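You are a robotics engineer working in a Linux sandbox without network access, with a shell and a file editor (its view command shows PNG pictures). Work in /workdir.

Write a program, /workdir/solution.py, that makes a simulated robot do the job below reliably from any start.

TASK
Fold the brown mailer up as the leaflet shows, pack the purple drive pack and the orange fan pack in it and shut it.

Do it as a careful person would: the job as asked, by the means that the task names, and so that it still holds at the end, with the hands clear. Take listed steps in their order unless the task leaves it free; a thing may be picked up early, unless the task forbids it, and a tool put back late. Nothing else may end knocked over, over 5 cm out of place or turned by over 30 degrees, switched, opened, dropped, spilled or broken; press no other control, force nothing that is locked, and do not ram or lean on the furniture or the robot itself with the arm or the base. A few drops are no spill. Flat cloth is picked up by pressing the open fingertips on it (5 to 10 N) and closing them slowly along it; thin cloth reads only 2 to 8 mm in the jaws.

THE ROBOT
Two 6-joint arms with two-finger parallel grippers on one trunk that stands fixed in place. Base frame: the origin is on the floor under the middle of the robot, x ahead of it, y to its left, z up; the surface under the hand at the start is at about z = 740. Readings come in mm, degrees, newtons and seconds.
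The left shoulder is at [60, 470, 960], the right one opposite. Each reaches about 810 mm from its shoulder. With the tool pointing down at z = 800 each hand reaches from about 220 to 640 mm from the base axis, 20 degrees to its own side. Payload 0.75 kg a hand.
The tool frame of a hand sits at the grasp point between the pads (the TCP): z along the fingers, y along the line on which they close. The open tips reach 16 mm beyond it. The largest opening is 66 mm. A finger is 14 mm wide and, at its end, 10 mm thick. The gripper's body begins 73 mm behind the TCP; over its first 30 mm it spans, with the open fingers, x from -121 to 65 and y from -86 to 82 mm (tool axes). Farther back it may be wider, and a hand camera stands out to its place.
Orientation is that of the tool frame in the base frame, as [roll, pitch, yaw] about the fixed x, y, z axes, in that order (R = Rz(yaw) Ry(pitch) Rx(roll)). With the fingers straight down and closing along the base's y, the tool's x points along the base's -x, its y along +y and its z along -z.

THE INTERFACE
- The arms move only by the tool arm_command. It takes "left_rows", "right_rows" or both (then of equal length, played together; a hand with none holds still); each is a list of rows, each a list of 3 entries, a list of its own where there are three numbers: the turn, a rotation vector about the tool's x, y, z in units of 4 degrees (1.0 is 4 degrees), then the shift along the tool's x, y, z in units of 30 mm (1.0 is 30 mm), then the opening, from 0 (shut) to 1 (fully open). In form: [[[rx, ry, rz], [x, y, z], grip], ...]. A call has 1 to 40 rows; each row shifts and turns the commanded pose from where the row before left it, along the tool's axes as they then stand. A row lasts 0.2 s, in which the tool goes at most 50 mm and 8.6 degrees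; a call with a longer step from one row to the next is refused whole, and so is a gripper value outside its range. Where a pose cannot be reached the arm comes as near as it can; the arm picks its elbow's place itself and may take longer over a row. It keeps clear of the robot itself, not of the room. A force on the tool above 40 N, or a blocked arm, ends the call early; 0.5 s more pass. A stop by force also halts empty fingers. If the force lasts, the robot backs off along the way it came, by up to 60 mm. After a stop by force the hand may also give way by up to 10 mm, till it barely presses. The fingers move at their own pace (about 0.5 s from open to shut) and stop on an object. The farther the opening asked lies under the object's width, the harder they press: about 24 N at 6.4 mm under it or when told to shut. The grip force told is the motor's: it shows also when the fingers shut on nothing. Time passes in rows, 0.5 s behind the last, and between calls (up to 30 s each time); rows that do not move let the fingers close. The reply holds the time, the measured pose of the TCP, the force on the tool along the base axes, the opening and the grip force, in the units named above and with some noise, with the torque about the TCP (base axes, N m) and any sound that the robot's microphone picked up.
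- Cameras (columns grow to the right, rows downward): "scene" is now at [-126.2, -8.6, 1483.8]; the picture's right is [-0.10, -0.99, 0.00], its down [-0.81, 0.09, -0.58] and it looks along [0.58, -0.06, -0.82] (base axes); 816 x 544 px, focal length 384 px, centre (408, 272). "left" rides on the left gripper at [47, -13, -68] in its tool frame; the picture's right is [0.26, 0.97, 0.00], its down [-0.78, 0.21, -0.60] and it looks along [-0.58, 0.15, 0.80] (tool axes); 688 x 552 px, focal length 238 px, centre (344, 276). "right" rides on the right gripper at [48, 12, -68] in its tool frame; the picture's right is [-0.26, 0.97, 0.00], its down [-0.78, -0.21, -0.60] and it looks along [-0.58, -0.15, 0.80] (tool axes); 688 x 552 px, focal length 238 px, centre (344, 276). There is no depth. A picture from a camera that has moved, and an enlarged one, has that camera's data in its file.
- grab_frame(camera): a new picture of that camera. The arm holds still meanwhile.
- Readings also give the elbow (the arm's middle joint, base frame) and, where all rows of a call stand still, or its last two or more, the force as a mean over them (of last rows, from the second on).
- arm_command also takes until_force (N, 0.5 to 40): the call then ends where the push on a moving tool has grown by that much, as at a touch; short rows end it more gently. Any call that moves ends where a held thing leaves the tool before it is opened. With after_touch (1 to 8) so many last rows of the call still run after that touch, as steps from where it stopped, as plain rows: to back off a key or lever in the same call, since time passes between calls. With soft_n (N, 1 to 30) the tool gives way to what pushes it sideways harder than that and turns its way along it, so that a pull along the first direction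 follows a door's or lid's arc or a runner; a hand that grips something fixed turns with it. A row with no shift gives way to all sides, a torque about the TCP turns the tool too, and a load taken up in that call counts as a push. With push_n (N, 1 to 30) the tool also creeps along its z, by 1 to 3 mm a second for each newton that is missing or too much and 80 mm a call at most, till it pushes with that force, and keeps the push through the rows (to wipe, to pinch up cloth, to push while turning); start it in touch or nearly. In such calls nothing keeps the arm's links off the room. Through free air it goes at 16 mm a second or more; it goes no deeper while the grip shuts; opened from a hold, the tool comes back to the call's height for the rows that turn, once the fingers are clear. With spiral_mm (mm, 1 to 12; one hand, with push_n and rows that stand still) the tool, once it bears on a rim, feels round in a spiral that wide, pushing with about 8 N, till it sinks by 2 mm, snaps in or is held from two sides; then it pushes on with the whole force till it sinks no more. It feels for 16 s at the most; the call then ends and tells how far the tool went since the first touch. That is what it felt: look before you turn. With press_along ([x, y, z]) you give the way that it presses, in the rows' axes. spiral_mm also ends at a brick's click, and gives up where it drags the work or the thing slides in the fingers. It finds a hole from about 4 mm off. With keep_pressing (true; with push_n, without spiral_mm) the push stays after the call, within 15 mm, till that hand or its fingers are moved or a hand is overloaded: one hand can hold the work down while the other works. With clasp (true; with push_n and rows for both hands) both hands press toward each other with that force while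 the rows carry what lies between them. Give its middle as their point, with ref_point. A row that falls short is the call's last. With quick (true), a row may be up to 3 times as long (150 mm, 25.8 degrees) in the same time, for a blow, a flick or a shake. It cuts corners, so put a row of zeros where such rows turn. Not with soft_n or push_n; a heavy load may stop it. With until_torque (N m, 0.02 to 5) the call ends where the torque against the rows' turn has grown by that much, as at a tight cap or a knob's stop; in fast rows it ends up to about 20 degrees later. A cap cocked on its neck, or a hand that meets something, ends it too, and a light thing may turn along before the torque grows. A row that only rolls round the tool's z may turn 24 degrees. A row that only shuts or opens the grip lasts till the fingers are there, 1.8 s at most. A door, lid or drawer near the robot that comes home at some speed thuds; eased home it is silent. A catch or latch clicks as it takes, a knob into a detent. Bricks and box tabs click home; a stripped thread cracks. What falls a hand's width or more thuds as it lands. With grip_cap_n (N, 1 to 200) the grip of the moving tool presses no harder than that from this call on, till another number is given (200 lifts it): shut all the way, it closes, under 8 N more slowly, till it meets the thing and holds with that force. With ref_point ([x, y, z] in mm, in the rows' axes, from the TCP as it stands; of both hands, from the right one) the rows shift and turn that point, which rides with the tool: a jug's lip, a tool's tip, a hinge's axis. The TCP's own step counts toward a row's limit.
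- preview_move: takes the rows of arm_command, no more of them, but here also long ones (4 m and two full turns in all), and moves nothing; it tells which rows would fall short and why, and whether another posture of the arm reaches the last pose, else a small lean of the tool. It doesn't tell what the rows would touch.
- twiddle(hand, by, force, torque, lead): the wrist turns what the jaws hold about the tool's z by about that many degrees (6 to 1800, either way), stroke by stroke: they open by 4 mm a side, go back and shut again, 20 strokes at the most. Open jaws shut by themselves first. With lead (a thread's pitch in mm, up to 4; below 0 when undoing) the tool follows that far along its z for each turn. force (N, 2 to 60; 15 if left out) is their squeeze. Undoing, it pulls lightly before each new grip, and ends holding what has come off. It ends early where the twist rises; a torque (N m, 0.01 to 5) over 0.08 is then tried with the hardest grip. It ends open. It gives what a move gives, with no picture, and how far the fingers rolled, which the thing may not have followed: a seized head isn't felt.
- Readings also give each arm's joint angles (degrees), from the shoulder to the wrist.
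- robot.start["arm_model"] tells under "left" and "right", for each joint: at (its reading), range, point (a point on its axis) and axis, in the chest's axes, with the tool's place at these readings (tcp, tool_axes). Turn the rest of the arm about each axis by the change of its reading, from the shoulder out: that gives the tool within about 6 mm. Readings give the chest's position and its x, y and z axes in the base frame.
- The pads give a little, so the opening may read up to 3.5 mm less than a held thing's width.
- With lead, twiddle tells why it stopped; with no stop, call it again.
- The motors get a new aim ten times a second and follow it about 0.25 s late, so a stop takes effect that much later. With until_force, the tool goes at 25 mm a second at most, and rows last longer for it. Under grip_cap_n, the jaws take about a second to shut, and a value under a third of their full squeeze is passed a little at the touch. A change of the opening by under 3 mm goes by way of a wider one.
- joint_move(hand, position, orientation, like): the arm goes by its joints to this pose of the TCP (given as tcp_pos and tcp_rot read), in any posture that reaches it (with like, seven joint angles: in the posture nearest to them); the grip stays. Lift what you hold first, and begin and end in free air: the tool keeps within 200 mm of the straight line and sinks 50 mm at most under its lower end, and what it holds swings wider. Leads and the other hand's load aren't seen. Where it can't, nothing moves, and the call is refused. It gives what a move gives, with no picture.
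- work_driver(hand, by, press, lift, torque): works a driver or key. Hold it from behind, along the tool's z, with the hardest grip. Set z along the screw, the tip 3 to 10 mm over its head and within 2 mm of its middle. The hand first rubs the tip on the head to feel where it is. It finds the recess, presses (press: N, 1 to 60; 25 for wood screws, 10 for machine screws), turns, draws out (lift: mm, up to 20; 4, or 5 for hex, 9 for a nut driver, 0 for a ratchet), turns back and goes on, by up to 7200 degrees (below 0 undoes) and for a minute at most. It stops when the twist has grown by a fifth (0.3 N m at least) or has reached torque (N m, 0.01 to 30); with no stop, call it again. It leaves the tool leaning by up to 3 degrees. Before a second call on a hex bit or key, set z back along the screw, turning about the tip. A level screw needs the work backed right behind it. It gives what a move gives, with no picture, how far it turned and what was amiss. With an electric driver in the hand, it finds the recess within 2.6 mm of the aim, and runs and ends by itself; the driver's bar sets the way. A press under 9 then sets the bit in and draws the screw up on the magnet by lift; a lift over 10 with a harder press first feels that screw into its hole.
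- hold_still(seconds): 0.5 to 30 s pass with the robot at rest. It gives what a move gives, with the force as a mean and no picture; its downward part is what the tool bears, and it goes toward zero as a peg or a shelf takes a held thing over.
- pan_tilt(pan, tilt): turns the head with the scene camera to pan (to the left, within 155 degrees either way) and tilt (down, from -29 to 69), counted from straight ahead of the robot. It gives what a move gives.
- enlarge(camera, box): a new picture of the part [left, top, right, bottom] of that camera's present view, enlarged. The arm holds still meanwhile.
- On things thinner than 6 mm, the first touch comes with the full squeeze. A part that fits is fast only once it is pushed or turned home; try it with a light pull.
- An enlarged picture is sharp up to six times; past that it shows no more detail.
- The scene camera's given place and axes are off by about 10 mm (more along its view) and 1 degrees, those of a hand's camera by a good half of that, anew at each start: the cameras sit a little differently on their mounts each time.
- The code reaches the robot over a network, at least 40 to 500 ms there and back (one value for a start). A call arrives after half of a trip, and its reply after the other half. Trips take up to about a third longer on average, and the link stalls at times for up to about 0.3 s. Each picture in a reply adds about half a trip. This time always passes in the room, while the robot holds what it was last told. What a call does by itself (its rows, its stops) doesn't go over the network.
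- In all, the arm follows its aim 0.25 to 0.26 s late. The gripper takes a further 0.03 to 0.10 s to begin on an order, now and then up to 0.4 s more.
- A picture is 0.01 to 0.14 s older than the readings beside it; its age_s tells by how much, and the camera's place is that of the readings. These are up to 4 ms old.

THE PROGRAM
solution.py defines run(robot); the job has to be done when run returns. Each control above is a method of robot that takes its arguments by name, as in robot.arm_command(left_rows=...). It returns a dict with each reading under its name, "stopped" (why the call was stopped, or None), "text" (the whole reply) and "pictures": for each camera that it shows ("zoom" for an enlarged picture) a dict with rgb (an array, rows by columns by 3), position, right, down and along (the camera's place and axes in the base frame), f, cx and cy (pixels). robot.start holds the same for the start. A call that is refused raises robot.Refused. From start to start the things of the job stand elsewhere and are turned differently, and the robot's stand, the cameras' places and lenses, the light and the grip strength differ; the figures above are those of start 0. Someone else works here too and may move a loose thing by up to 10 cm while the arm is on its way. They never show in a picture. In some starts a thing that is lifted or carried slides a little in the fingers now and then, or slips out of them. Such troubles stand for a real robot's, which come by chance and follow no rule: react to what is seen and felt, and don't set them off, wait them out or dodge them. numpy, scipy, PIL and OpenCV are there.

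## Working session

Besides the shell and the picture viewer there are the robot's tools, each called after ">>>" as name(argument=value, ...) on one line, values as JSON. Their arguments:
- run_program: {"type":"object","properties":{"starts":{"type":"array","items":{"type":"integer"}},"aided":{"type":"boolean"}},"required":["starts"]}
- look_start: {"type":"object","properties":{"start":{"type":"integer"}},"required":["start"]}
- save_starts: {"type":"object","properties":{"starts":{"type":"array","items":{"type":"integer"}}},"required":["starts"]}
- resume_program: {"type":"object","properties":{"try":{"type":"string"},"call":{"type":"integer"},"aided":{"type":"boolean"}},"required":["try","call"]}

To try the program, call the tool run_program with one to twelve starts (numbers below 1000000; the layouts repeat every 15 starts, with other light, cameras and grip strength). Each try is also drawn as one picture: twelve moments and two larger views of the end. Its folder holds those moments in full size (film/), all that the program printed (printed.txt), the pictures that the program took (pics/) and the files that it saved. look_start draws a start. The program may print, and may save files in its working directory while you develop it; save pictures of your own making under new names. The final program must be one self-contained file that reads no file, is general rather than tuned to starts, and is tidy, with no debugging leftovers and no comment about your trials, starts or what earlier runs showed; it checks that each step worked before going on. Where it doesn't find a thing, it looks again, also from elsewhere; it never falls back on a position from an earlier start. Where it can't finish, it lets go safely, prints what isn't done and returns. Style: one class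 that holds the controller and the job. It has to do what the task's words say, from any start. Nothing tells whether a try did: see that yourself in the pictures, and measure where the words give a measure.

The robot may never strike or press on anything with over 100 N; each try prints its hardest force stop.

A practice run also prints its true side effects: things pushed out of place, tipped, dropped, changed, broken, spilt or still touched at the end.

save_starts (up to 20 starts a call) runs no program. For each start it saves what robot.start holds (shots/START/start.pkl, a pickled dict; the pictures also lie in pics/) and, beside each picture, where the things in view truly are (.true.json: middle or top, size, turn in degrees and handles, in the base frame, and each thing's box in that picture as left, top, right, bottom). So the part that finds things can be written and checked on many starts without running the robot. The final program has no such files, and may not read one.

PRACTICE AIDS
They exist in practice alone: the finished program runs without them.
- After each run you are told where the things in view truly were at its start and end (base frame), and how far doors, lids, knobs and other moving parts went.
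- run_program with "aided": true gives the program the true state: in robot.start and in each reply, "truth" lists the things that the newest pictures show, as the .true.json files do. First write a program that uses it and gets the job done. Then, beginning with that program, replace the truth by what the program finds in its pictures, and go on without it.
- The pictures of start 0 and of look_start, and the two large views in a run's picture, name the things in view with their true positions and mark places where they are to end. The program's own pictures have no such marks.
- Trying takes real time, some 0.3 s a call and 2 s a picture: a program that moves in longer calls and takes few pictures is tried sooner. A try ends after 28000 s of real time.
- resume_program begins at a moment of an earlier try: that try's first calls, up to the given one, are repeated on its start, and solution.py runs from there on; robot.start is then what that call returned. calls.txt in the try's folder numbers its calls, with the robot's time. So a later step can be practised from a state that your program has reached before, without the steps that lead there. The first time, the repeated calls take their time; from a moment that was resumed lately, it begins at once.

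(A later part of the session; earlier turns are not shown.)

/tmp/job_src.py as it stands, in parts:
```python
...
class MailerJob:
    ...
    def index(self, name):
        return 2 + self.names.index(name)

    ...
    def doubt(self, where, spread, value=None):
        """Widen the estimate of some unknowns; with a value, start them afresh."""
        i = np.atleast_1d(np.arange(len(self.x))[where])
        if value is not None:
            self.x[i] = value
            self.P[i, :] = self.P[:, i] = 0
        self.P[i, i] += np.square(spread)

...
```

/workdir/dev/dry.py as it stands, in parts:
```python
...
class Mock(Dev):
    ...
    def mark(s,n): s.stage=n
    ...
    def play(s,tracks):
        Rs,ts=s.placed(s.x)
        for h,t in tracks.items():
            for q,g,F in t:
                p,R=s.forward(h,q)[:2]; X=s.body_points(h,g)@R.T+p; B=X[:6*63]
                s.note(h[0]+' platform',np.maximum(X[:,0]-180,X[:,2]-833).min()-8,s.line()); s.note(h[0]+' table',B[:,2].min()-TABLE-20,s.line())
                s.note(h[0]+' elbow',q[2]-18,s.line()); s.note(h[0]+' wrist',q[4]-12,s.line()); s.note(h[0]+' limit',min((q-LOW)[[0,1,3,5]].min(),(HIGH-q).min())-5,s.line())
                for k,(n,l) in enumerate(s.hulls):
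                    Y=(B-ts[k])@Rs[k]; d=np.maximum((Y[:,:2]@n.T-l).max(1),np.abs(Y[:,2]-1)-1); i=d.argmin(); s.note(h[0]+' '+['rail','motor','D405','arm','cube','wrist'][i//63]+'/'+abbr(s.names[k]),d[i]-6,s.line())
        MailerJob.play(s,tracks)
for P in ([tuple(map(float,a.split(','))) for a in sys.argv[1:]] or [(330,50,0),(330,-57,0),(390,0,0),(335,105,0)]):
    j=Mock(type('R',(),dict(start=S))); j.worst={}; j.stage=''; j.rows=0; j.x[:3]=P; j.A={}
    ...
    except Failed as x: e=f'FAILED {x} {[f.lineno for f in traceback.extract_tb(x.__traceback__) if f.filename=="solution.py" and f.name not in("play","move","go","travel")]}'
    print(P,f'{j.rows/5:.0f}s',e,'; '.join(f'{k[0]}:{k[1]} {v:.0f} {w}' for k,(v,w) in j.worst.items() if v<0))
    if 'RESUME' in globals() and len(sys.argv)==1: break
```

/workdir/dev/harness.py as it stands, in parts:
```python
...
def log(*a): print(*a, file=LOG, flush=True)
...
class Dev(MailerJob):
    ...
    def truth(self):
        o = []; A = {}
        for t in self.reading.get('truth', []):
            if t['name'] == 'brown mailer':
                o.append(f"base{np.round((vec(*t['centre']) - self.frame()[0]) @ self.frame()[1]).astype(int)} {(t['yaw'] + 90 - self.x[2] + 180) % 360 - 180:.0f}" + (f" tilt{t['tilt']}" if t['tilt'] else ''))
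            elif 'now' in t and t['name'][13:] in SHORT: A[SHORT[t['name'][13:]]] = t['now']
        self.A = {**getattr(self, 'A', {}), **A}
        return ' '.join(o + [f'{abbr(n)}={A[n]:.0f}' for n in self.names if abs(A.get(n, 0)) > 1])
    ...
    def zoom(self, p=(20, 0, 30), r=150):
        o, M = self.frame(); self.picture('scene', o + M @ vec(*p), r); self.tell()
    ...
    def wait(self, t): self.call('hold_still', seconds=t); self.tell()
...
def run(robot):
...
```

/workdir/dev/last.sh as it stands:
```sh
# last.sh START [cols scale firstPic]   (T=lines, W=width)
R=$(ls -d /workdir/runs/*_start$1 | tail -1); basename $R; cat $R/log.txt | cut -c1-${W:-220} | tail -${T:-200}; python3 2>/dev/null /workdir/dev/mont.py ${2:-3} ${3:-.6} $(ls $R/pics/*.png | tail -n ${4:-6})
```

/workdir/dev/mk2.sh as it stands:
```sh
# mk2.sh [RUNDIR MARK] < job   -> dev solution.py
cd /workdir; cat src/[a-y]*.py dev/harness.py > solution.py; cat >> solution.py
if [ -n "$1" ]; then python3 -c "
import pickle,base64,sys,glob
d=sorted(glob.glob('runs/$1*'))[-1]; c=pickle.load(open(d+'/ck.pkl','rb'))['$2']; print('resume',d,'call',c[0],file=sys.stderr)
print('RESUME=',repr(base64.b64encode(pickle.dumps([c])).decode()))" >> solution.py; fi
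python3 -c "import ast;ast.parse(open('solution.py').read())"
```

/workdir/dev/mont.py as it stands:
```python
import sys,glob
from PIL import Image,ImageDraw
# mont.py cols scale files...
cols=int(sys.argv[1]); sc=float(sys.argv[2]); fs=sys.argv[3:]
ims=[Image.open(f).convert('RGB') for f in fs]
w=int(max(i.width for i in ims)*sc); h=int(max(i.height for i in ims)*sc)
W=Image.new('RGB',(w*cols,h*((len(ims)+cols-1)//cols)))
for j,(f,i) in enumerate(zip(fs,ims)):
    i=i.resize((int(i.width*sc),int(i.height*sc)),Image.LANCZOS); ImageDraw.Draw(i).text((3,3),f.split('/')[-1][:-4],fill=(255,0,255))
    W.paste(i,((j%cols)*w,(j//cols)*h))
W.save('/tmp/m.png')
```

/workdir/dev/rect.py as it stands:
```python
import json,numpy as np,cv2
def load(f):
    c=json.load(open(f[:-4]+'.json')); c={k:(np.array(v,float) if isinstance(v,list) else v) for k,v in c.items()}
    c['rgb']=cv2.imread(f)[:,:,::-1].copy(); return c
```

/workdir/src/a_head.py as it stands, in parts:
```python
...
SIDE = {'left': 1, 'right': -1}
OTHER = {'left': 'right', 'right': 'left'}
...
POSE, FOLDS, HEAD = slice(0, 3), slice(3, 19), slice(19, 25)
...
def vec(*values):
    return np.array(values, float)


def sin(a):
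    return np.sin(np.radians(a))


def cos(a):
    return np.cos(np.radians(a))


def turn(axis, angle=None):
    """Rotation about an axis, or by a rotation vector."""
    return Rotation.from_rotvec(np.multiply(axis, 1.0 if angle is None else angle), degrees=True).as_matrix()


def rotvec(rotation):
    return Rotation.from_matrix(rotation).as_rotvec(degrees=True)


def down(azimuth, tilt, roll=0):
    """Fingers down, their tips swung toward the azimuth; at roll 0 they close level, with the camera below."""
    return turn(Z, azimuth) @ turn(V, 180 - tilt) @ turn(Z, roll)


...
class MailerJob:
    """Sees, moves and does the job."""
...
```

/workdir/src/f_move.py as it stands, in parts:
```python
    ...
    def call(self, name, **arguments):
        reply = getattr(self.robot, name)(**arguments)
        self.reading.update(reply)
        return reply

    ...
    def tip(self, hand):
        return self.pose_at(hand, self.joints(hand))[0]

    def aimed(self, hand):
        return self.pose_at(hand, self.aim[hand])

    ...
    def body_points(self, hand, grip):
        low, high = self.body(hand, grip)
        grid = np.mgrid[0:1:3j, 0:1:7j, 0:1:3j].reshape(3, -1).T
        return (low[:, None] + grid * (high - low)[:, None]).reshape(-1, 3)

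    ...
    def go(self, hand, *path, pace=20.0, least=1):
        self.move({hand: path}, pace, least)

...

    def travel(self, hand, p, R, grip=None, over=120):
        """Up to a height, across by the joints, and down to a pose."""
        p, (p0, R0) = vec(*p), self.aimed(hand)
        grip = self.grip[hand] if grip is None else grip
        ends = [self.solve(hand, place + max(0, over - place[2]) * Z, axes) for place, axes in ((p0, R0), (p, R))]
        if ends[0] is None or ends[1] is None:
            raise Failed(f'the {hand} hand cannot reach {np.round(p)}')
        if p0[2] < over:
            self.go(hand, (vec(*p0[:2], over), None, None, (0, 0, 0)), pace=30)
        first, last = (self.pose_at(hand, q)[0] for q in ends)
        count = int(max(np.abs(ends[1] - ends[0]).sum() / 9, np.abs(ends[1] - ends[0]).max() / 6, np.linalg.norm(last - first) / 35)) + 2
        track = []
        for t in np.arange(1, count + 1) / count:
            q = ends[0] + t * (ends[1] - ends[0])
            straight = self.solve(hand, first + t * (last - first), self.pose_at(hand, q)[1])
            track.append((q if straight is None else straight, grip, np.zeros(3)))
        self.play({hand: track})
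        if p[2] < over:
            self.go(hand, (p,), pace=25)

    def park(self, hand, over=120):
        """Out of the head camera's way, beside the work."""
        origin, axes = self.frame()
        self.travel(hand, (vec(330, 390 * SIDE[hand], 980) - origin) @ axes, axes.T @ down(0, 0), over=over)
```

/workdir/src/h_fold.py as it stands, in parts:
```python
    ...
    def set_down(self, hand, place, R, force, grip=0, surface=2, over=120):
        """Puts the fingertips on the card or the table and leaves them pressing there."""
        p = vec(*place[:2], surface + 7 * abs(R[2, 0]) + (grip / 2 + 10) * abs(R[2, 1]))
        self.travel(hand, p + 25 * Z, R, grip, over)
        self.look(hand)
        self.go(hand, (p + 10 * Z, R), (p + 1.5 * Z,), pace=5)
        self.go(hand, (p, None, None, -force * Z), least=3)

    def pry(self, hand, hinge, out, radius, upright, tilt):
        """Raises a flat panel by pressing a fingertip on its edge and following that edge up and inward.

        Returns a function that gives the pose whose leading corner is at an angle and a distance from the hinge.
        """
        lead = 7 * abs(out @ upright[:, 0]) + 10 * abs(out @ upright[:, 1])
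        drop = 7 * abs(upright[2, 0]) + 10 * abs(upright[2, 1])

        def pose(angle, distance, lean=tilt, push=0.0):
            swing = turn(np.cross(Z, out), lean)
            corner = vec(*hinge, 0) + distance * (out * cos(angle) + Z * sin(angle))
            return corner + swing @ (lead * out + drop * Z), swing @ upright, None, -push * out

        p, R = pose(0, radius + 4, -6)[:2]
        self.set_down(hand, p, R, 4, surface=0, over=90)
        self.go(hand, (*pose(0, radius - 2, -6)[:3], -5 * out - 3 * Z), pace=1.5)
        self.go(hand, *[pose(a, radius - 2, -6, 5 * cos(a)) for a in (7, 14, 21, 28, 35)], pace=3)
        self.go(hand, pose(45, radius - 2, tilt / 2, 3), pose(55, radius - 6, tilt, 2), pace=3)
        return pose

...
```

>>> resume_program(try="025_start10", call=36, aided=true)

```text
start 10: the program ran to its end; ended at 118 s after 12 calls; force stops 0; side effects: return box is still touched; picture: runs/028_start10/film.png
truly, at the start (base frame, mm): brown mailer middle [392.0, 6.0, 741.0], turned -96.0 degrees; purple drive pack middle [620.0, 278.0, 748.0], turned 66.0 degrees; brown mailer inside top [396.0, 6.0, 742.0], turned -96.0 degrees; orange fan pack middle [399.0, -386.0, 748.0], turned 79.0 degrees; brown mailer right front ear middle [306.0, -100.0, 741.0], turned to -0.0 degrees (shut 90.0, open 0.0); brown mailer right wall top middle [376.0, -147.0, 741.0], turned to -0.0 degrees (shut 90.0, open 0.0); brown mailer right inner wall middle [373.0, -177.0, 741.0], turned to -0.0 degrees (shut 90.0, open 0.0); brown mailer right outer wall middle [379.0, -117.0, 741.0], turned to -0.0 degrees (shut 90.0, open 0.0); brown mailer right back ear middle [455.0, -115.0, 741.0], turned to 0.0 degrees (shut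 90.0, open 0.0); brown mailer front wall middle [316.0, 14.0, 741.0], turned to 0.0 degrees (shut 90.0, open 0.0); brown mailer back wall middle [468.0, -2.0, 741.0], turned to -0.0 degrees (shut 90.0, open 0.0); brown mailer right lid wing middle [533.0, -117.0, 741.0], turned to 0.0 degrees (shut 90.0, open 0.0); brown mailer lid middle [543.0, -10.0, 741.0], turned to -0.0 degrees (shut 90.0, open 0.0); brown mailer left front ear middle [330.0, 128.0, 741.0], turned to -0.0 degrees (shut 90.0, open 0.0); brown mailer left outer wall middle [405.0, 130.0, 741.0], turned to -0.0 degrees (shut 90.0, open 0.0); black adapter pack middle [603.0, -237.0, 748.0], turned -55.0 degrees
truly, at the end (base frame, mm): brown mailer middle [393.0, 6.0, 741.0], turned -96.0 degrees; purple drive pack middle [620.0, 278.0, 748.0], turned 66.0 degrees; brown mailer inside top [396.0, 6.0, 742.0], turned -96.0 degrees; orange fan pack middle [399.0, -386.0, 748.0], turned 79.0 degrees; brown mailer back wall middle [469.0, -2.0, 741.0], turned to 0.0 degrees (shut 90.0, open 0.0); brown mailer front wall middle [317.0, 14.0, 741.0], turned to -0.0 degrees (shut 90.0, open 0.0); brown mailer right front ear middle [306.0, -100.0, 741.0], turned to -0.0 degrees (shut 90.0, open 0.0); brown mailer lid middle [544.0, -10.0, 741.0], turned to -0.0 degrees (shut 90.0, open 0.0); brown mailer left back ear middle [479.0, 112.0, 741.0], turned to 0.0 degrees (shut 90.0, open 0.0); brown mailer left outer wall middle [405.0, 130.0, 741.0], turned to 0.0 degrees (shut 90.0, open 0.0); brown mailer right back ear middle [455.0, -115.0, 741.0], turned to 0.0 degrees (shut 90.0, open 0.0); brown mailer right outer wall middle [380.0, -117.0, 741.0], turned to 0.0 degrees (shut 90.0, open 0.0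); brown mailer right wall top middle [376.0, -147.0, 741.0], turned to -0.0 degrees (shut 90.0, open 0.0); brown mailer left wall top middle [409.0, 160.0, 741.0], turned to -0.0 degrees (shut 90.0, open 0.0); brown mailer left lid wing middle [556.0, 98.0, 741.0], turned to -0.0 degrees (shut 90.0, open 0.0); brown mailer left front ear middle [330.0, 128.0, 741.0], turned to -0.0 degrees (shut 90.0, open 0.0)
truly, parts that move: brown mailer right front ear turns from 90 (shut) to 0 (open) degrees: -0 at the start, -0 to -0 on the way, -0 at the end; brown mailer right wall top turns from 90 (shut) to 0 (open) degrees: -0 at the start, -0 to -0 on the way, -0 at the end; brown mailer right inner wall turns from 90 (shut) to 0 (open) degrees: -0 at the start, -0 to -0 on the way, -0 at the end; brown mailer right outer wall turns from 90 (shut) to 0 (open) degrees: -0 at the start, -0 to -0 on the way, 0 at the end; brown mailer right back ear turns from 90 (shut) to 0 (open) degrees: 0 at the start, 0 to 0 on the way, 0 at the end; brown mailer front wall turns from 90 (shut) to 0 (open) degrees: 0 at the start, 0 to 9.3 on the way, -0 at the end; brown mailer back wall turns from 90 (shut) to 0 (open) degrees: -0 at the start, -0 to 0.1 on the way, 0 at the end; brown mailer right lid wing turns from 90 (shut) to 0 (open) degrees: 0 at the start, 0 to 0 on the way, 0 at the end
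FAILED the hands would meet
```

```bash
cd /workdir; T=60 bash dev/last.sh 10
```

```text
028_start10
#37 | base[ 2 -5  1] -0
y -15 6 at [ 1.7 -0.7  0.8] [-5.4, -1.7, 0.2] up [ 2.6 -0.4  9.1] angle 9.3 base[ 2 -5  1] -0 F=9
     e [ 1.1  0.4 -0.7]
   clearance 7.6 at 45
   clearance 5.9 at 45
   clearance 4.1 at 47
   clearance 3.0 at 47
   clearance 1.9 at 47
FAILED the hands would meet
```

```bash
cd /workdir; bash dev/mk2.sh 025_start10 held <<'E'
def job(j):
    h='right'; j.zoom((-40,0,0),150); j.set_down('left',(40,-15),down(-120,48),15,over=30)
    for name,R0,lead,g,leans in (('y',down(90,0),10,0,(-22,-30)),('x+',down(-180,0),7,0,(-15,)),):
      for lean in leans:
        F=6; R=turn(V,-lean)@R0; z=7*abs(R[2,0])+10*abs(R[2,1]); u=-104.3-lead*cos(lean)-2*sin(-lean); v=-50
        j.verbose=False
        j.travel(h,(u-4,v,18),R,0,over=18); j.go(h,((u-4,v,z+1.5),),pace=5); j.go(h,((u-4,v,z),None,None,(0,0,-4)),least=3)
        j.go(h,((u+1,v,z),None,None,(F,0,-3)),pace=1.5); a=j.tip(h)-(u,v,z); f=j.reading[h+'_contact_force']
        j.go(h,((u+1,v,z+4),None,None,(F,0,2)),((u+2,v,z+11),),pace=4); j.truth(); b=j.tip(h)-(u,v,z); A=j.A.get('front')
        log(name,lean,F,'at',a,f,'up',b,'angle',A,j.truth())
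        j.go(h,((u-5,v,18),None,None,(0,0,0))); log('     e',j.tip(h)-(u-5,v,18))
    j.park('left'); j.travel(h,(-60,-100,130),down(90,0),0); 
    if 'DRY' in globals(): return
    def ok(p,R):
        p=vec(*p)-16*R[:,2]; p0,R0=j.sent[h]
        r=j.robot.preview_move(right_rows=[[list(rotvec(R0.T@R)/4),list((p-p0)@R0/30),0]]); return 'body' not in r['text'],r['text']
    def bis(f,lo,hi):
        for k in range(6):
            m=(lo+hi)/2
            if f(m)[0]: hi=m
            else: lo=m
        return hi
    for name,R in (('y0',down(90,0)),('y-15',turn(V,15)@down(90,0)),('y-25',turn(V,25)@down(90,0)),('cube',down(0,0)),('D405',down(180,0))):
        j.travel(h,(-60,-100,130),R,0)
        x=bis(lambda x:ok((x,-50,740),R),190,330); z=bis(lambda z:ok((215,-50,z),R),730,860)
        g=lambda p:(lambda X:np.linalg.norm(np.maximum(0,np.c_[X[:,0]-180,X[:,2]-833]),axis=1).min())(j.body_points(h,0)@R.T+vec(*p)-16*R[:,2])
        log(name,'min x',x,'gap',g((x,-50,740)),'min z at 215',z-740,'gap',g((215,-50,z)))
E
python3 dev/dry.py
```

```text
[392.  11.  -6.] 4s FAILED the left hand cannot reach [ 40. -15.   9.] [778, 664] :l limit -3 [662, 778]resume runs/025_start10 call 36
```

```bash
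cd /workdir; cat > /tmp/q.py <<'E'
exec(open('/workdir/dev/off.py').read())
I=MailerJob.inverse
for P in((335,-57),(390,0),(335,105)):
  for az in(-130,-110,-90,-60,-30):
    print(P,az,*[ (lambda q:'None' if q is None else str(q.round().astype(int)))(I('left',vec(P[0]+40,P[1],748)-16*down(az,t,r)[:,2],down(az,t,r))) for t,r in((25,0),(45,0),(45,90),(45,-90))])
E
python3 /tmp/q.py
```

```text
(335, -57) -130 [ 51  68  37  26  72 -87] [  45   70   41   48   72 -102] [ 45  70  41  48  72 168] [ 45  70  41  48  72 -12]
(335, -57) -110 [ 52  59  56  26  55 -71] [  46   57   67   58   49 -101] [ 46  57  67  58  49 169] [ 46  57  67  58  49 -11]
(335, -57) -90 [ 54  53  66  22  42 -50] [  50   51   82   72   29 -100] [ 50  51  82  72  29 170] [ 50  51  82  72  29 -10]
(335, -57) -60 [59 51 72  1 33 -2] [  59   47   91  163    3 -164] [ 59  47  91 163   3 106] [ 59  47  91 163   3 -74]
(335, -57) -30 [ 64  53  67 -21  41  48] [ 68  50  83 -73  27 100] [ 68  50  83 -73  27  10] [  68   50   83  -73   27 -170]
(390, 0) -130 [ 43  66  40  26  74 -94] [  37   71   38   46   78 -106] [ 37  71  38  46  78 164] [ 37  71  38  46  78 -16]
(390, 0) -110 [ 44  57  58  27  57 -80] [  38   58   66   55   55 -106] [ 38  58  66  55  55 164] [ 38  58  66  55  55 -16]
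(390, 0) -90 [ 46  52  69  25  43 -61] [  41   50   83   70   35 -105] [ 41  50  83  70  35 165] [ 41  50  83  70  35 -15]
(390, 0) -60 [ 50  48  77   8  30 -16] [  49   45   95  119    9 -127] [ 49  45  95 119   9 143] [ 49  45  95 119   9 -37]
(390, 0) -30 [ 56  49  75 -19  35  39] [ 59  47  91 -87  20 109] [ 59  47  91 -87  20  19] [  59   47   91  -87   20 -161]
(335, 105) -130 [  38   43   88   31   55 -111] [  31   49   85   50   66 -129] [ 31  49  85  50  66 141] [ 31  49  85  50  66 -39]
(335, 105) -110 [ 39  39  97  37  42 -98] [  31   43  100   65   50 -129] [ 31  43 100  65  50 141] [ 31  43 100  65  50 -39]
(335, 105) -90 [ 41  35 104  40  30 -82] [  34   38  112   89   36 -135] [ 34  38 112  89  36 135] [ 34  38 112  89  36 -45]
(335, 105) -60 [ 47  32 110  23  14 -35] [  44   34  123  151   23 -165] [ 44  34 123 151  23 105] [ 44  34 123 151  23 -75]
(335, 105) -30 [ 54  33 109 -34  18  54] [  58   34  121 -131   26  154] [  58   34  121 -131   26   64] [  58   34  121 -131   26 -116]
```

```bash
cd /workdir
cat > dev/t7.py <<'E'
import sys; sys.path.insert(0,'/workdir/dev')
from lay import *
H=np.array([(-130,60),(-104,93),(-86,137),(-50,137),(-43,211),(-15,240),(15,240),(43,211),(50,137),(140,134),(150,162),(175,162),(178,134),(199,87),(250,83)]); P=np.float32(np.r_[H,H[::-1]*[1,-1]])
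for s in range(15):
    T=truth(s); m=T['brown mailer']; o=[]
    for x in(335,360,390):
        ok=[]
        for y in range(-120,130,5):
            d=1e9
            for n,t in T.items():
                if n.split()[0] in('green','blue','black') and n.endswith('pack'):
                    a=np.radians(t['yaw']); M=np.array([[np.cos(a),-np.sin(a)],[np.sin(a),np.cos(a)]])
                    G=np.mgrid[-1:1:7j,-1:1:3j].reshape(2,-1).T*np.array(t['size'][:2])/2@M.T+t['centre'][:2]-(x,y)
                    d=min(d,min(-cv2.pointPolygonTest(P,tuple(g),True) for g in G))
            if d>0: ok.append(y)
        o.append((x,min(ok),max(ok)) if ok else (x,None))
    print(s,np.round(m['centre'][:2]).astype(int),int(m['yaw']+90),o,*[f"{n[:2]}{np.round(T[n]['centre'][:2]).astype(int)}{T[n]['yaw']:.0f}" for n in T if n.startswith(('purple','orange fan'))])
E
python3 dev/t7.py
```

```text
0 [398 115] 30 [(335, 70, 125), (360, 90, 125), (390, 90, 125)] pu[505 321]-168 or[ 310 -160]126
1 [330 -18] 14 [(335, -85, -25), (360, -75, -15), (390, -75, 0)] pu[476 219]-8 or[ 300 -320]-124
2 [334 105] -10 [(335, -120, 105), (360, -120, 110), (390, -120, 125)] pu[562 411]-141 or[ 324 -240]175
3 [366 -50] -3 [(335, -55, 125), (360, -70, 125), (390, -70, 125)] pu[660 277]158 or[ 354 -324]33
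4 [321  50] 31 [(335, -120, 125), (360, -120, 125), (390, -120, 125)] pu[455 234]-167 or[ 280 -191]160
5 [344 103] -23 [(335, -120, 80), (360, -120, 85), (390, -120, 90)] pu[586 373]-157 or[ 306 -236]-116
6 [340   0] -16 [(335, -35, 125), (360, 25, 125), (390, 40, 125)] pu[576 233]-84 or[ 273 -220]67
7 [402  -7] -34 [(335, -120, -15), (360, -120, -15), (390, -120, 0)] pu[572 236]92 or[ 345 -281]27
8 [330 -57] -2 [(335, -100, 125), (360, -50, 125), (390, 0, 125)] pu[498 160]42 or[ 293 -331]34
9 [379  54] -22 [(335, -20, 125), (360, -30, 125), (390, -40, 125)] pu[608 269]136 or[ 352 -252]-55
10 [392   6] -6 [(335, -120, 125), (360, -115, 125), (390, -90, 125)] pu[620 278]66 or[ 399 -386]79
11 [353 -73] 28 [(335, -120, 125), (360, -80, 125), (390, -60, 125)] pu[462 273]13 or[ 295 -309]138
12 [324   5] 10 [(335, -10, 125), (360, -15, 125), (390, -110, 125)] pu[597 283]131 or[ 387 -316]93
13 [289 -82] -14 [(335, -70, 125), (360, -70, 125), (390, -80, 125)] pu[450 155]-42 or[ 286 -350]83
14 [291  47] -36 [(335, -120, 125), (360, -120, 125), (390, -120, 125)] pu[486 275]-27 or[ 272 -300]-11
```

```bash
cd /workdir; sed -i "s/j.set_down('left',(40,-15),down(-120,48),15,over=30)/j.set_down('left',(80,-15),down(-90,42),15,over=30)/" solution.py; python3 dev/dry.py
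```

```text
[392.  11.  -6.] 50s  
```

>>> resume_program(try="025_start10", call=36, aided=true)

```text
start 10: the program ran to its end; ended at 190 s after 95 calls; force stops 0; side effects: none; picture: runs/029_start10/film.png
truly, at the start (base frame, mm): brown mailer middle [392.0, 6.0, 741.0], turned -96.0 degrees; purple drive pack middle [620.0, 278.0, 748.0], turned 66.0 degrees; brown mailer inside top [396.0, 6.0, 742.0], turned -96.0 degrees; orange fan pack middle [399.0, -386.0, 748.0], turned 79.0 degrees; brown mailer right front ear middle [306.0, -100.0, 741.0], turned to -0.0 degrees (shut 90.0, open 0.0); brown mailer right wall top middle [376.0, -147.0, 741.0], turned to -0.0 degrees (shut 90.0, open 0.0); brown mailer right inner wall middle [373.0, -177.0, 741.0], turned to -0.0 degrees (shut 90.0, open 0.0); brown mailer right outer wall middle [379.0, -117.0, 741.0], turned to -0.0 degrees (shut 90.0, open 0.0); brown mailer right back ear middle [455.0, -115.0, 741.0], turned to 0.0 degrees (shut 90.0, open 0.0); brown mailer front wall middle [316.0, 14.0, 741.0], turned to 0.0 degrees (shut 90.0, open 0.0); brown mailer back wall middle [468.0, -2.0, 741.0], turned to -0.0 degrees (shut 90.0, open 0.0); brown mailer right lid wing middle [533.0, -117.0, 741.0], turned to 0.0 degrees (shut 90.0, open 0.0); brown mailer lid middle [543.0, -10.0, 741.0], turned to -0.0 degrees (shut 90.0, open 0.0); brown mailer left front ear middle [330.0, 128.0, 741.0], turned to -0.0 degrees (shut 90.0, open 0.0); brown mailer left outer wall middle [405.0, 130.0, 741.0], turned to -0.0 degrees (shut 90.0, open 0.0); black adapter pack middle [603.0, -237.0, 748.0], turned -55.0 degrees
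truly, at the end (base frame, mm): brown mailer middle [385.0, 16.0, 741.0], turned -96.0 degrees; purple drive pack middle [620.0, 278.0, 748.0], turned 66.0 degrees; brown mailer inside top [389.0, 15.0, 742.0], turned -96.0 degrees; orange fan pack middle [399.0, -386.0, 748.0], turned 79.0 degrees; brown mailer right front ear middle [298.0, -90.0, 741.0], turned to 0.0 degrees (shut 90.0, open 0.0); brown mailer right outer wall middle [371.0, -107.0, 741.0], turned to -0.0 degrees (shut 90.0, open 0.0); brown mailer right wall top middle [368.0, -138.0, 741.0], turned to -0.0 degrees (shut 90.0, open 0.0); brown mailer right inner wall middle [365.0, -167.0, 741.0], turned to -0.0 degrees (shut 90.0, open 0.0); brown mailer front wall middle [309.0, 24.0, 741.0], turned to -0.0 degrees (shut 90.0, open 0.0); brown mailer right back ear middle [447.0, -106.0, 741.0], turned to 0.2 degrees (shut 90.0, open 0.0); brown mailer back wall middle [461.0, 8.0, 741.0], turned to -0.0 degrees (shut 90.0, open 0.0); brown mailer right lid wing middle [525.0, -108.0, 741.0], turned to 0.1 degrees (shut 90.0, open 0.0); brown mailer left front ear middle [323.0, 138.0, 741.0], turned to -0.0 degrees (shut 90.0, open 0.0); brown mailer lid middle [536.0, -1.0, 741.0], turned to 0.0 degrees (shut 90.0, open 0.0); brown mailer left outer wall middle [398.0, 139.0, 741.0], turned to -0.0 degrees (shut 90.0, open 0.0); brown mailer left back ear middle [471.0, 121.0, 741.0], turned to 0.2 degrees (shut 90.0, open 0.0)
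truly, parts that move: brown mailer right front ear turns from 90 (shut) to 0 (open) degrees: -0 at the start, -0 to -0 on the way, 0 at the end; brown mailer right wall top turns from 90 (shut) to 0 (open) degrees: -0 at the start, -0 to -0 on the way, -0 at the end; brown mailer right inner wall turns from 90 (shut) to 0 (open) degrees: -0 at the start, -0 to -0 on the way, -0 at the end; brown mailer right outer wall turns from 90 (shut) to 0 (open) degrees: -0 at the start, -0 to 0.1 on the way, -0 at the end; brown mailer right back ear turns from 90 (shut) to 0 (open) degrees: 0 at the start, 0 to 0.2 on the way, 0.2 at the end; brown mailer front wall turns from 90 (shut) to 0 (open) degrees: 0 at the start, 0 to 3.1 on the way, -0 at the end; brown mailer back wall turns from 90 (shut) to 0 (open) degrees: -0 at the start, -0 to 4 on the way, -0 at the end; brown mailer right lid wing turns from 90 (shut) to 0 (open) degrees: 0 at the start, 0 to 0.1 on the way, 0.1 at the end
```

```bash
cd /workdir; T=60 bash dev/last.sh 10
```

```text
029_start10
#37 | base[ 2 -5  1] -0
#40 v0 left 0.70 pose[391.7  12.   -5.9] d[-0.1  0.6 -0. ] | base[-2 -3  1] -0 
#41 l[ 80 -15   8] e[-0.4  1.   0.3] F[-3  1  1] w0.2 | 
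#42 l[ 80 -15   7] e[0.1 0.8 1. ] F[ 3 -2 17] w0.2 | 
y -22 6 at [-2.5  0.1  0.4] [-6.8, 0.6, 2.7] up [-1.1  0.8 10.5] angle 3.1 base[-1 -2  4] -0 tilt3 F=3 B=3
     e [ 0.2  0.2 -0.4]
y -30 6 at [-2.8 -0.6  0.1] [-5.9, -0.1, 7.2] up [-1.7  0.4 11.9] angle 2.3 base[-2 -1  4] -0 tilt4 F=2 B=4
     e [-0.1 -0.7 -1.2]
x+ -15 6 at [-3.2  0.9  0.4] [-8.1, -0.7, 1.6] up [13.8  0.2 15.2] angle -0.0 base[-2 -1  1] -0
     e [ 0.5 -0.4 -1.3]
y0 min x 255.625 gap 0.0 min z at 215 14.375 gap 8.0
y-15 min x 211.875 gap 7.574018841130315 min z at 215 -1.875 gap 8.152731215359916
y-25 min x 192.1875 gap 2.218114342596863 min z at 215 -7.96875 gap 13.50253913533735
cube min x 238.125 gap 0.0 min z at 215 8.28125 gap 0.0
D405 min x 207.5 gap 0.0 min z at 215 -7.96875 gap 7.0
```

```bash
cd /workdir
python3 - <<'E'
p='/workdir/src/f_move.py'; s=open(p).read()
s=s.replace('''        if p0[2] < over:
            self.go(hand, (vec(*p0[:2], over), None, None, (0, 0, 0)), pace=30)
''','''        if self.load[hand].any():
            self.let_up(hand)
        if p0[2] < over:
            self.go(hand, (vec(*p0[:2], over),), pace=30)
''').replace('''    def travel(self''','''    def let_up(self, hand):
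        """Takes the push off before the fingertips move, so that they drag nothing along."""
        self.go(hand, (None, None, None, 2 * Z), (self.aimed(hand)[0] + 6 * Z, None, None, 0 * Z), least=3)
        self.doubt(POSE, (3, 3, 1))

    def travel(self''')
open(p,'w').write(s)
p='/workdir/src/h_fold.py'; s=open(p).read()
a=s.index("    def pry(")
s=s[:a]+'''    def pry(self, hand, hinge, out, radius, upright, start, tilt):
        """Raises a flat panel by pressing the back of a finger on its edge and following that edge up and inward.

        The hand leans outward by start at first and by tilt at the end. Returns a function that gives the pose
        with the finger's leading corner at an angle and a distance from the hinge.
        """
        def pose(angle, distance, lean=tilt, push=0.0, press=0.0):
            swing = turn(np.cross(Z, out), lean)
            corner = vec(*hinge, 0) + distance * (out * cos(angle) + Z * sin(angle))
            return corner + swing @ (10 * out + 7 * abs(upright[2, 0]) * Z), swing @ upright, None, -push * out - press * Z

        self.set_down(hand, *pose(0, radius + 6, start)[:2], 4, surface=0, over=90)
        self.go(hand, pose(0, radius, start, 6, 3), pace=1.5)
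        self.go(hand, pose(4, radius, start, 6, -2), *[pose(a, radius, start, 6 * cos(a)) for a in (11, 18, 25)],
                pose(35, radius, 0.6 * start, 4), pose(45, radius - 1, 0, 3), pose(56, radius - 5, tilt, 1.5), pace=4)
        return pose

    def raise_front(self, hand):
        s = SIDE[hand]
        self.set_down(OTHER[hand], (40, 0), down(90 * s, 42), 15)
        pose = self.pry(hand, (-48.5, 30 * s), -U, 55.8, down(-90 * s, 8), -20, 5)
        self.go(hand, pose(70, 45), pose(90, 42), pace=4)
        self.go(hand, *[pose(a, 42, 10) for a in (105, 120, 135, 145)], pace=5)
        self.call('hold_still', seconds=20)
        self.go(hand, *[pose(a, 42, 5) for a in (130, 110, 90, 70)], pace=8)
'''
open(p,'w').write(s)
p='/workdir/dev/dry.py'; s=open(p).read()
s=s.replace("np.maximum(X[:,0]-180,X[:,2]-833).min()-8","np.maximum(X[:,0]-184,X[:,2]-846).min()").replace("[(330,50,0),(330,-57,0),(390,0,0),(335,105,0)]","[(345,-30,0),(385,-20,0),(345,20,0),(385,90,0)]").replace("""f'{k[0]}:{k[1]} {v:.0f} {w}'""","""f'{k[1]} {v:.0f} {w}'""")
open(p,'w').write(s)
E
bash dev/mk2.sh 024_start10 survey <<'E'
def job(j):
    j.raise_front('right'); j.wait(1); j.zoom(); j.mark('front')
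    j.travel('right',(-15,-122,25),down(90,25),over=80); j.zoom()
    for u,v in((-45,-122),(-55,-122),(-65,-118),(-72,-110),(-78,-100)):
        j.go('right',((u,v,25),),pace=5); j.zoom((0,-60,30),110)
    j.wait(10)
    j.go('right',((-60,-150,25),)); j.zoom((0,-60,30),110)
E
python3 dev/dry.py;python3 dev/dry.py 345,-30,0 385,-20,0 345,20,0 385,90,0
```

```text
[392.  11.  -6.] 48s  hands -0 [696, 782]
(345.0, -30.0, 0.0) 48s  hands -0 [696, 782]
(385.0, -20.0, 0.0) 48s  hands -0 [696, 782]
(345.0, 20.0, 0.0) 48s  hands -0 [696, 782]
(385.0, 90.0, 0.0) 49s  hands -0 [696, 782]resume runs/024_start10 call 31
```

>>> resume_program(try="024_start10", call=31, aided=true)

```text
start 10: the program ran to its end; ended at 179 s after 35 calls; force stops 0; side effects: return box is still touched; picture: runs/030_start10/film.png
truly, at the start (base frame, mm): brown mailer middle [392.0, 6.0, 741.0], turned -96.0 degrees; purple drive pack middle [620.0, 278.0, 748.0], turned 66.0 degrees; brown mailer inside top [396.0, 6.0, 742.0], turned -96.0 degrees; orange fan pack middle [399.0, -386.0, 748.0], turned 79.0 degrees; brown mailer right front ear middle [306.0, -100.0, 741.0], turned to -0.0 degrees (shut 90.0, open 0.0); brown mailer right wall top middle [376.0, -147.0, 741.0], turned to -0.0 degrees (shut 90.0, open 0.0); brown mailer right inner wall middle [373.0, -177.0, 741.0], turned to -0.0 degrees (shut 90.0, open 0.0); brown mailer right outer wall middle [379.0, -117.0, 741.0], turned to -0.0 degrees (shut 90.0, open 0.0); brown mailer right back ear middle [455.0, -115.0, 741.0], turned to 0.0 degrees (shut 90.0, open 0.0); brown mailer front wall middle [316.0, 14.0, 741.0], turned to 0.0 degrees (shut 90.0, open 0.0); brown mailer back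 wall middle [468.0, -2.0, 741.0], turned to -0.0 degrees (shut 90.0, open 0.0); brown mailer right lid wing middle [533.0, -117.0, 741.0], turned to 0.0 degrees (shut 90.0, open 0.0); brown mailer lid middle [543.0, -10.0, 741.0], turned to -0.0 degrees (shut 90.0, open 0.0); brown mailer left front ear middle [330.0, 128.0, 741.0], turned to -0.0 degrees (shut 90.0, open 0.0); brown mailer left outer wall middle [405.0, 130.0, 741.0], turned to -0.0 degrees (shut 90.0, open 0.0); black adapter pack middle [603.0, -237.0, 748.0], turned -55.0 degrees
truly, at the end (base frame, mm): brown mailer middle [391.0, 8.0, 741.0], turned -97.0 degrees; purple drive pack middle [620.0, 278.0, 748.0], turned 66.0 degrees; brown mailer inside top [395.0, 8.0, 742.0], turned -97.0 degrees; orange fan pack middle [399.0, -386.0, 748.0], turned 79.0 degrees; brown mailer back wall middle [467.0, -1.0, 741.0], turned to 0.1 degrees (shut 90.0, open 0.0); brown mailer right front ear middle [312.0, -97.0, 761.0], turned to -1.4 degrees (shut 90.0, open 0.0); brown mailer right wall top middle [372.0, -145.0, 741.0], turned to -0.0 degrees (shut 90.0, open 0.0); brown mailer right inner wall middle [368.0, -174.0, 741.0], turned to -0.0 degrees (shut 90.0, open 0.0); brown mailer right outer wall middle [376.0, -115.0, 741.0], turned to 0.0 degrees (shut 90.0, open 0.0); brown mailer front wall middle [326.0, 16.0, 763.0], turned to 52.1 degrees (shut 90.0, open 0.0); brown mailer left back ear middle [479.0, 113.0, 741.0], turned to 0.1 degrees (shut 90.0, open 0.0); brown mailer lid middle [541.0, -10.0, 741.0], turned to -0.2 degrees (shut 90.0, open 0.0); brown mailer left outer wall middle [406.0, 132.0, 741.0], turned to 0.1 degrees (shut 90.0, open 0.0); brown mailer right back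 ear middle [451.0, -114.0, 741.0], turned to 0.1 degrees (shut 90.0, open 0.0); brown mailer left front ear middle [340.0, 130.0, 762.0], turned to -0.9 degrees (shut 90.0, open 0.0); brown mailer left wall top middle [409.0, 162.0, 741.0], turned to -0.0 degrees (shut 90.0, open 0.0)
truly, parts that move: brown mailer right front ear turns from 90 (shut) to 0 (open) degrees: -0 at the start, -14.1 to -0 on the way, -1.4 at the end; brown mailer right wall top turns from 90 (shut) to 0 (open) degrees: -0 at the start, -0 to -0 on the way, -0 at the end; brown mailer right inner wall turns from 90 (shut) to 0 (open) degrees: -0 at the start, -0 to -0 on the way, -0 at the end; brown mailer right outer wall turns from 90 (shut) to 0 (open) degrees: -0 at the start, -0 to 0.1 on the way, 0 at the end; brown mailer right back ear turns from 90 (shut) to 0 (open) degrees: 0 at the start, 0 to 0.1 on the way, 0.1 at the end; brown mailer front wall turns from 90 (shut) to 0 (open) degrees: 0 at the start, 0 to 140.2 on the way, 52.1 at the end; brown mailer back wall turns from 90 (shut) to 0 (open) degrees: -0 at the start, -0 to 1.9 on the way, 0.1 at the end; brown mailer right lid wing turns from 90 (shut) to 0 (open) degrees: 0 at the start, 0 to 0 on the way, -0 at the end
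```

```bash
cd /workdir; T=60 bash dev/last.sh 10 3 .6 9
```

```text
030_start10
#34 v0 left 0.78 pose[392.   11.2  -5.9] d[ 0.   0.1 -0. ] | base[ 1 -5  1] -0 
#35 l[40  0  8] e[ 2.  -0.2  0.1] F[ 0 -1  0] w0.0 | 
#36 l[40  0  7] e[0.8 0.6 0.8] F[ 3 -3 16] w0.0 | base[ 0 -4  1] -0
#39 v1 right 0.83 pose[391.9  10.9  -5.9] d[-0.1 -0.4  0. ] | base[ 0 -4  1] -0 
#40 r[-119  -30    6] e[1.2 2.  0.8] F[1 4 0] w0.0 | 
#41 r[-119  -30    4] e[ 0.8 -0.4  0.3] F[-1 -2  8] w0.0 | 
#42 r[-113  -30    4] e[ 0.8 -0.6  0.1] F[-5 -3  3] w0.0 | 
#43 r[-87 -30  42] e[-5.5  0.1  0.6] F[-5 -4  0] w0.0 | base[ 0 -4  1] -0 F=51
#44 r[-59 -30  42] e[-4.2  2.4  2.8] F[-1  1  0] w0.0 | base[ 0 -4  1] -0 F=84
#45 r[-24 -30  23] e[-2.   2.   4.3] F[-3 -2  2] w0.0 | base[ 0 -4  1] -0 F=140 Lfe=-5 Rfe=-5
#47 r[-73 -30  40] e[ 0.  -0.8 -1.5] F[0 2 0] w0.0 | base[ 0 -4  1] -0 F=83
#48 | base[ 0 -3  1] -0 F=83
== front call 49 t=146
#54 r[ -45 -122   25] e[ 0.4 -0.8 -1.4] F[ 0  1 -1] w0.0 | base[ 0 -3  1] -0 F=77 Rfe=-5
#56 r[ -55 -122   25] e[ 1.2 -1.1 -0.9] F[ 0 -2  0] w0.0 | base[ 0 -3  1] -0 F=65 Rfe=-11
#58 r[ -65 -118   25] e[ 4.8 -2.6 -1.2] F[ 3 -2 -1] w0.0 | base[-1 -3  3] -0 tilt2 F=53 B=2 Rfe=-14
#60 r[ -72 -110   25] e[ 3.  -0.5  1.1] F[ 0 -1  1] w0.0 | base[-1 -3  1] -1 F=39 Rfe=-3
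#62 r[ -78 -100   25] e[ 1.7 -0.1  1.4] F[-1  0  1] w0.0 | base[-1 -3  1] -1 F=32 Rfe=-2
#63 | base[-1 -3  1] -1 F=31 Rfe=-2
#64 | base[-1 -2  1] -1 F=32 Rfe=-2
#65 r[ -60 -150   25] e[ 0.1 -0.8 -1. ] F[-1  0  0] w0.0 | base[-1 -3  1] -1 F=52 Rfe=-1
```

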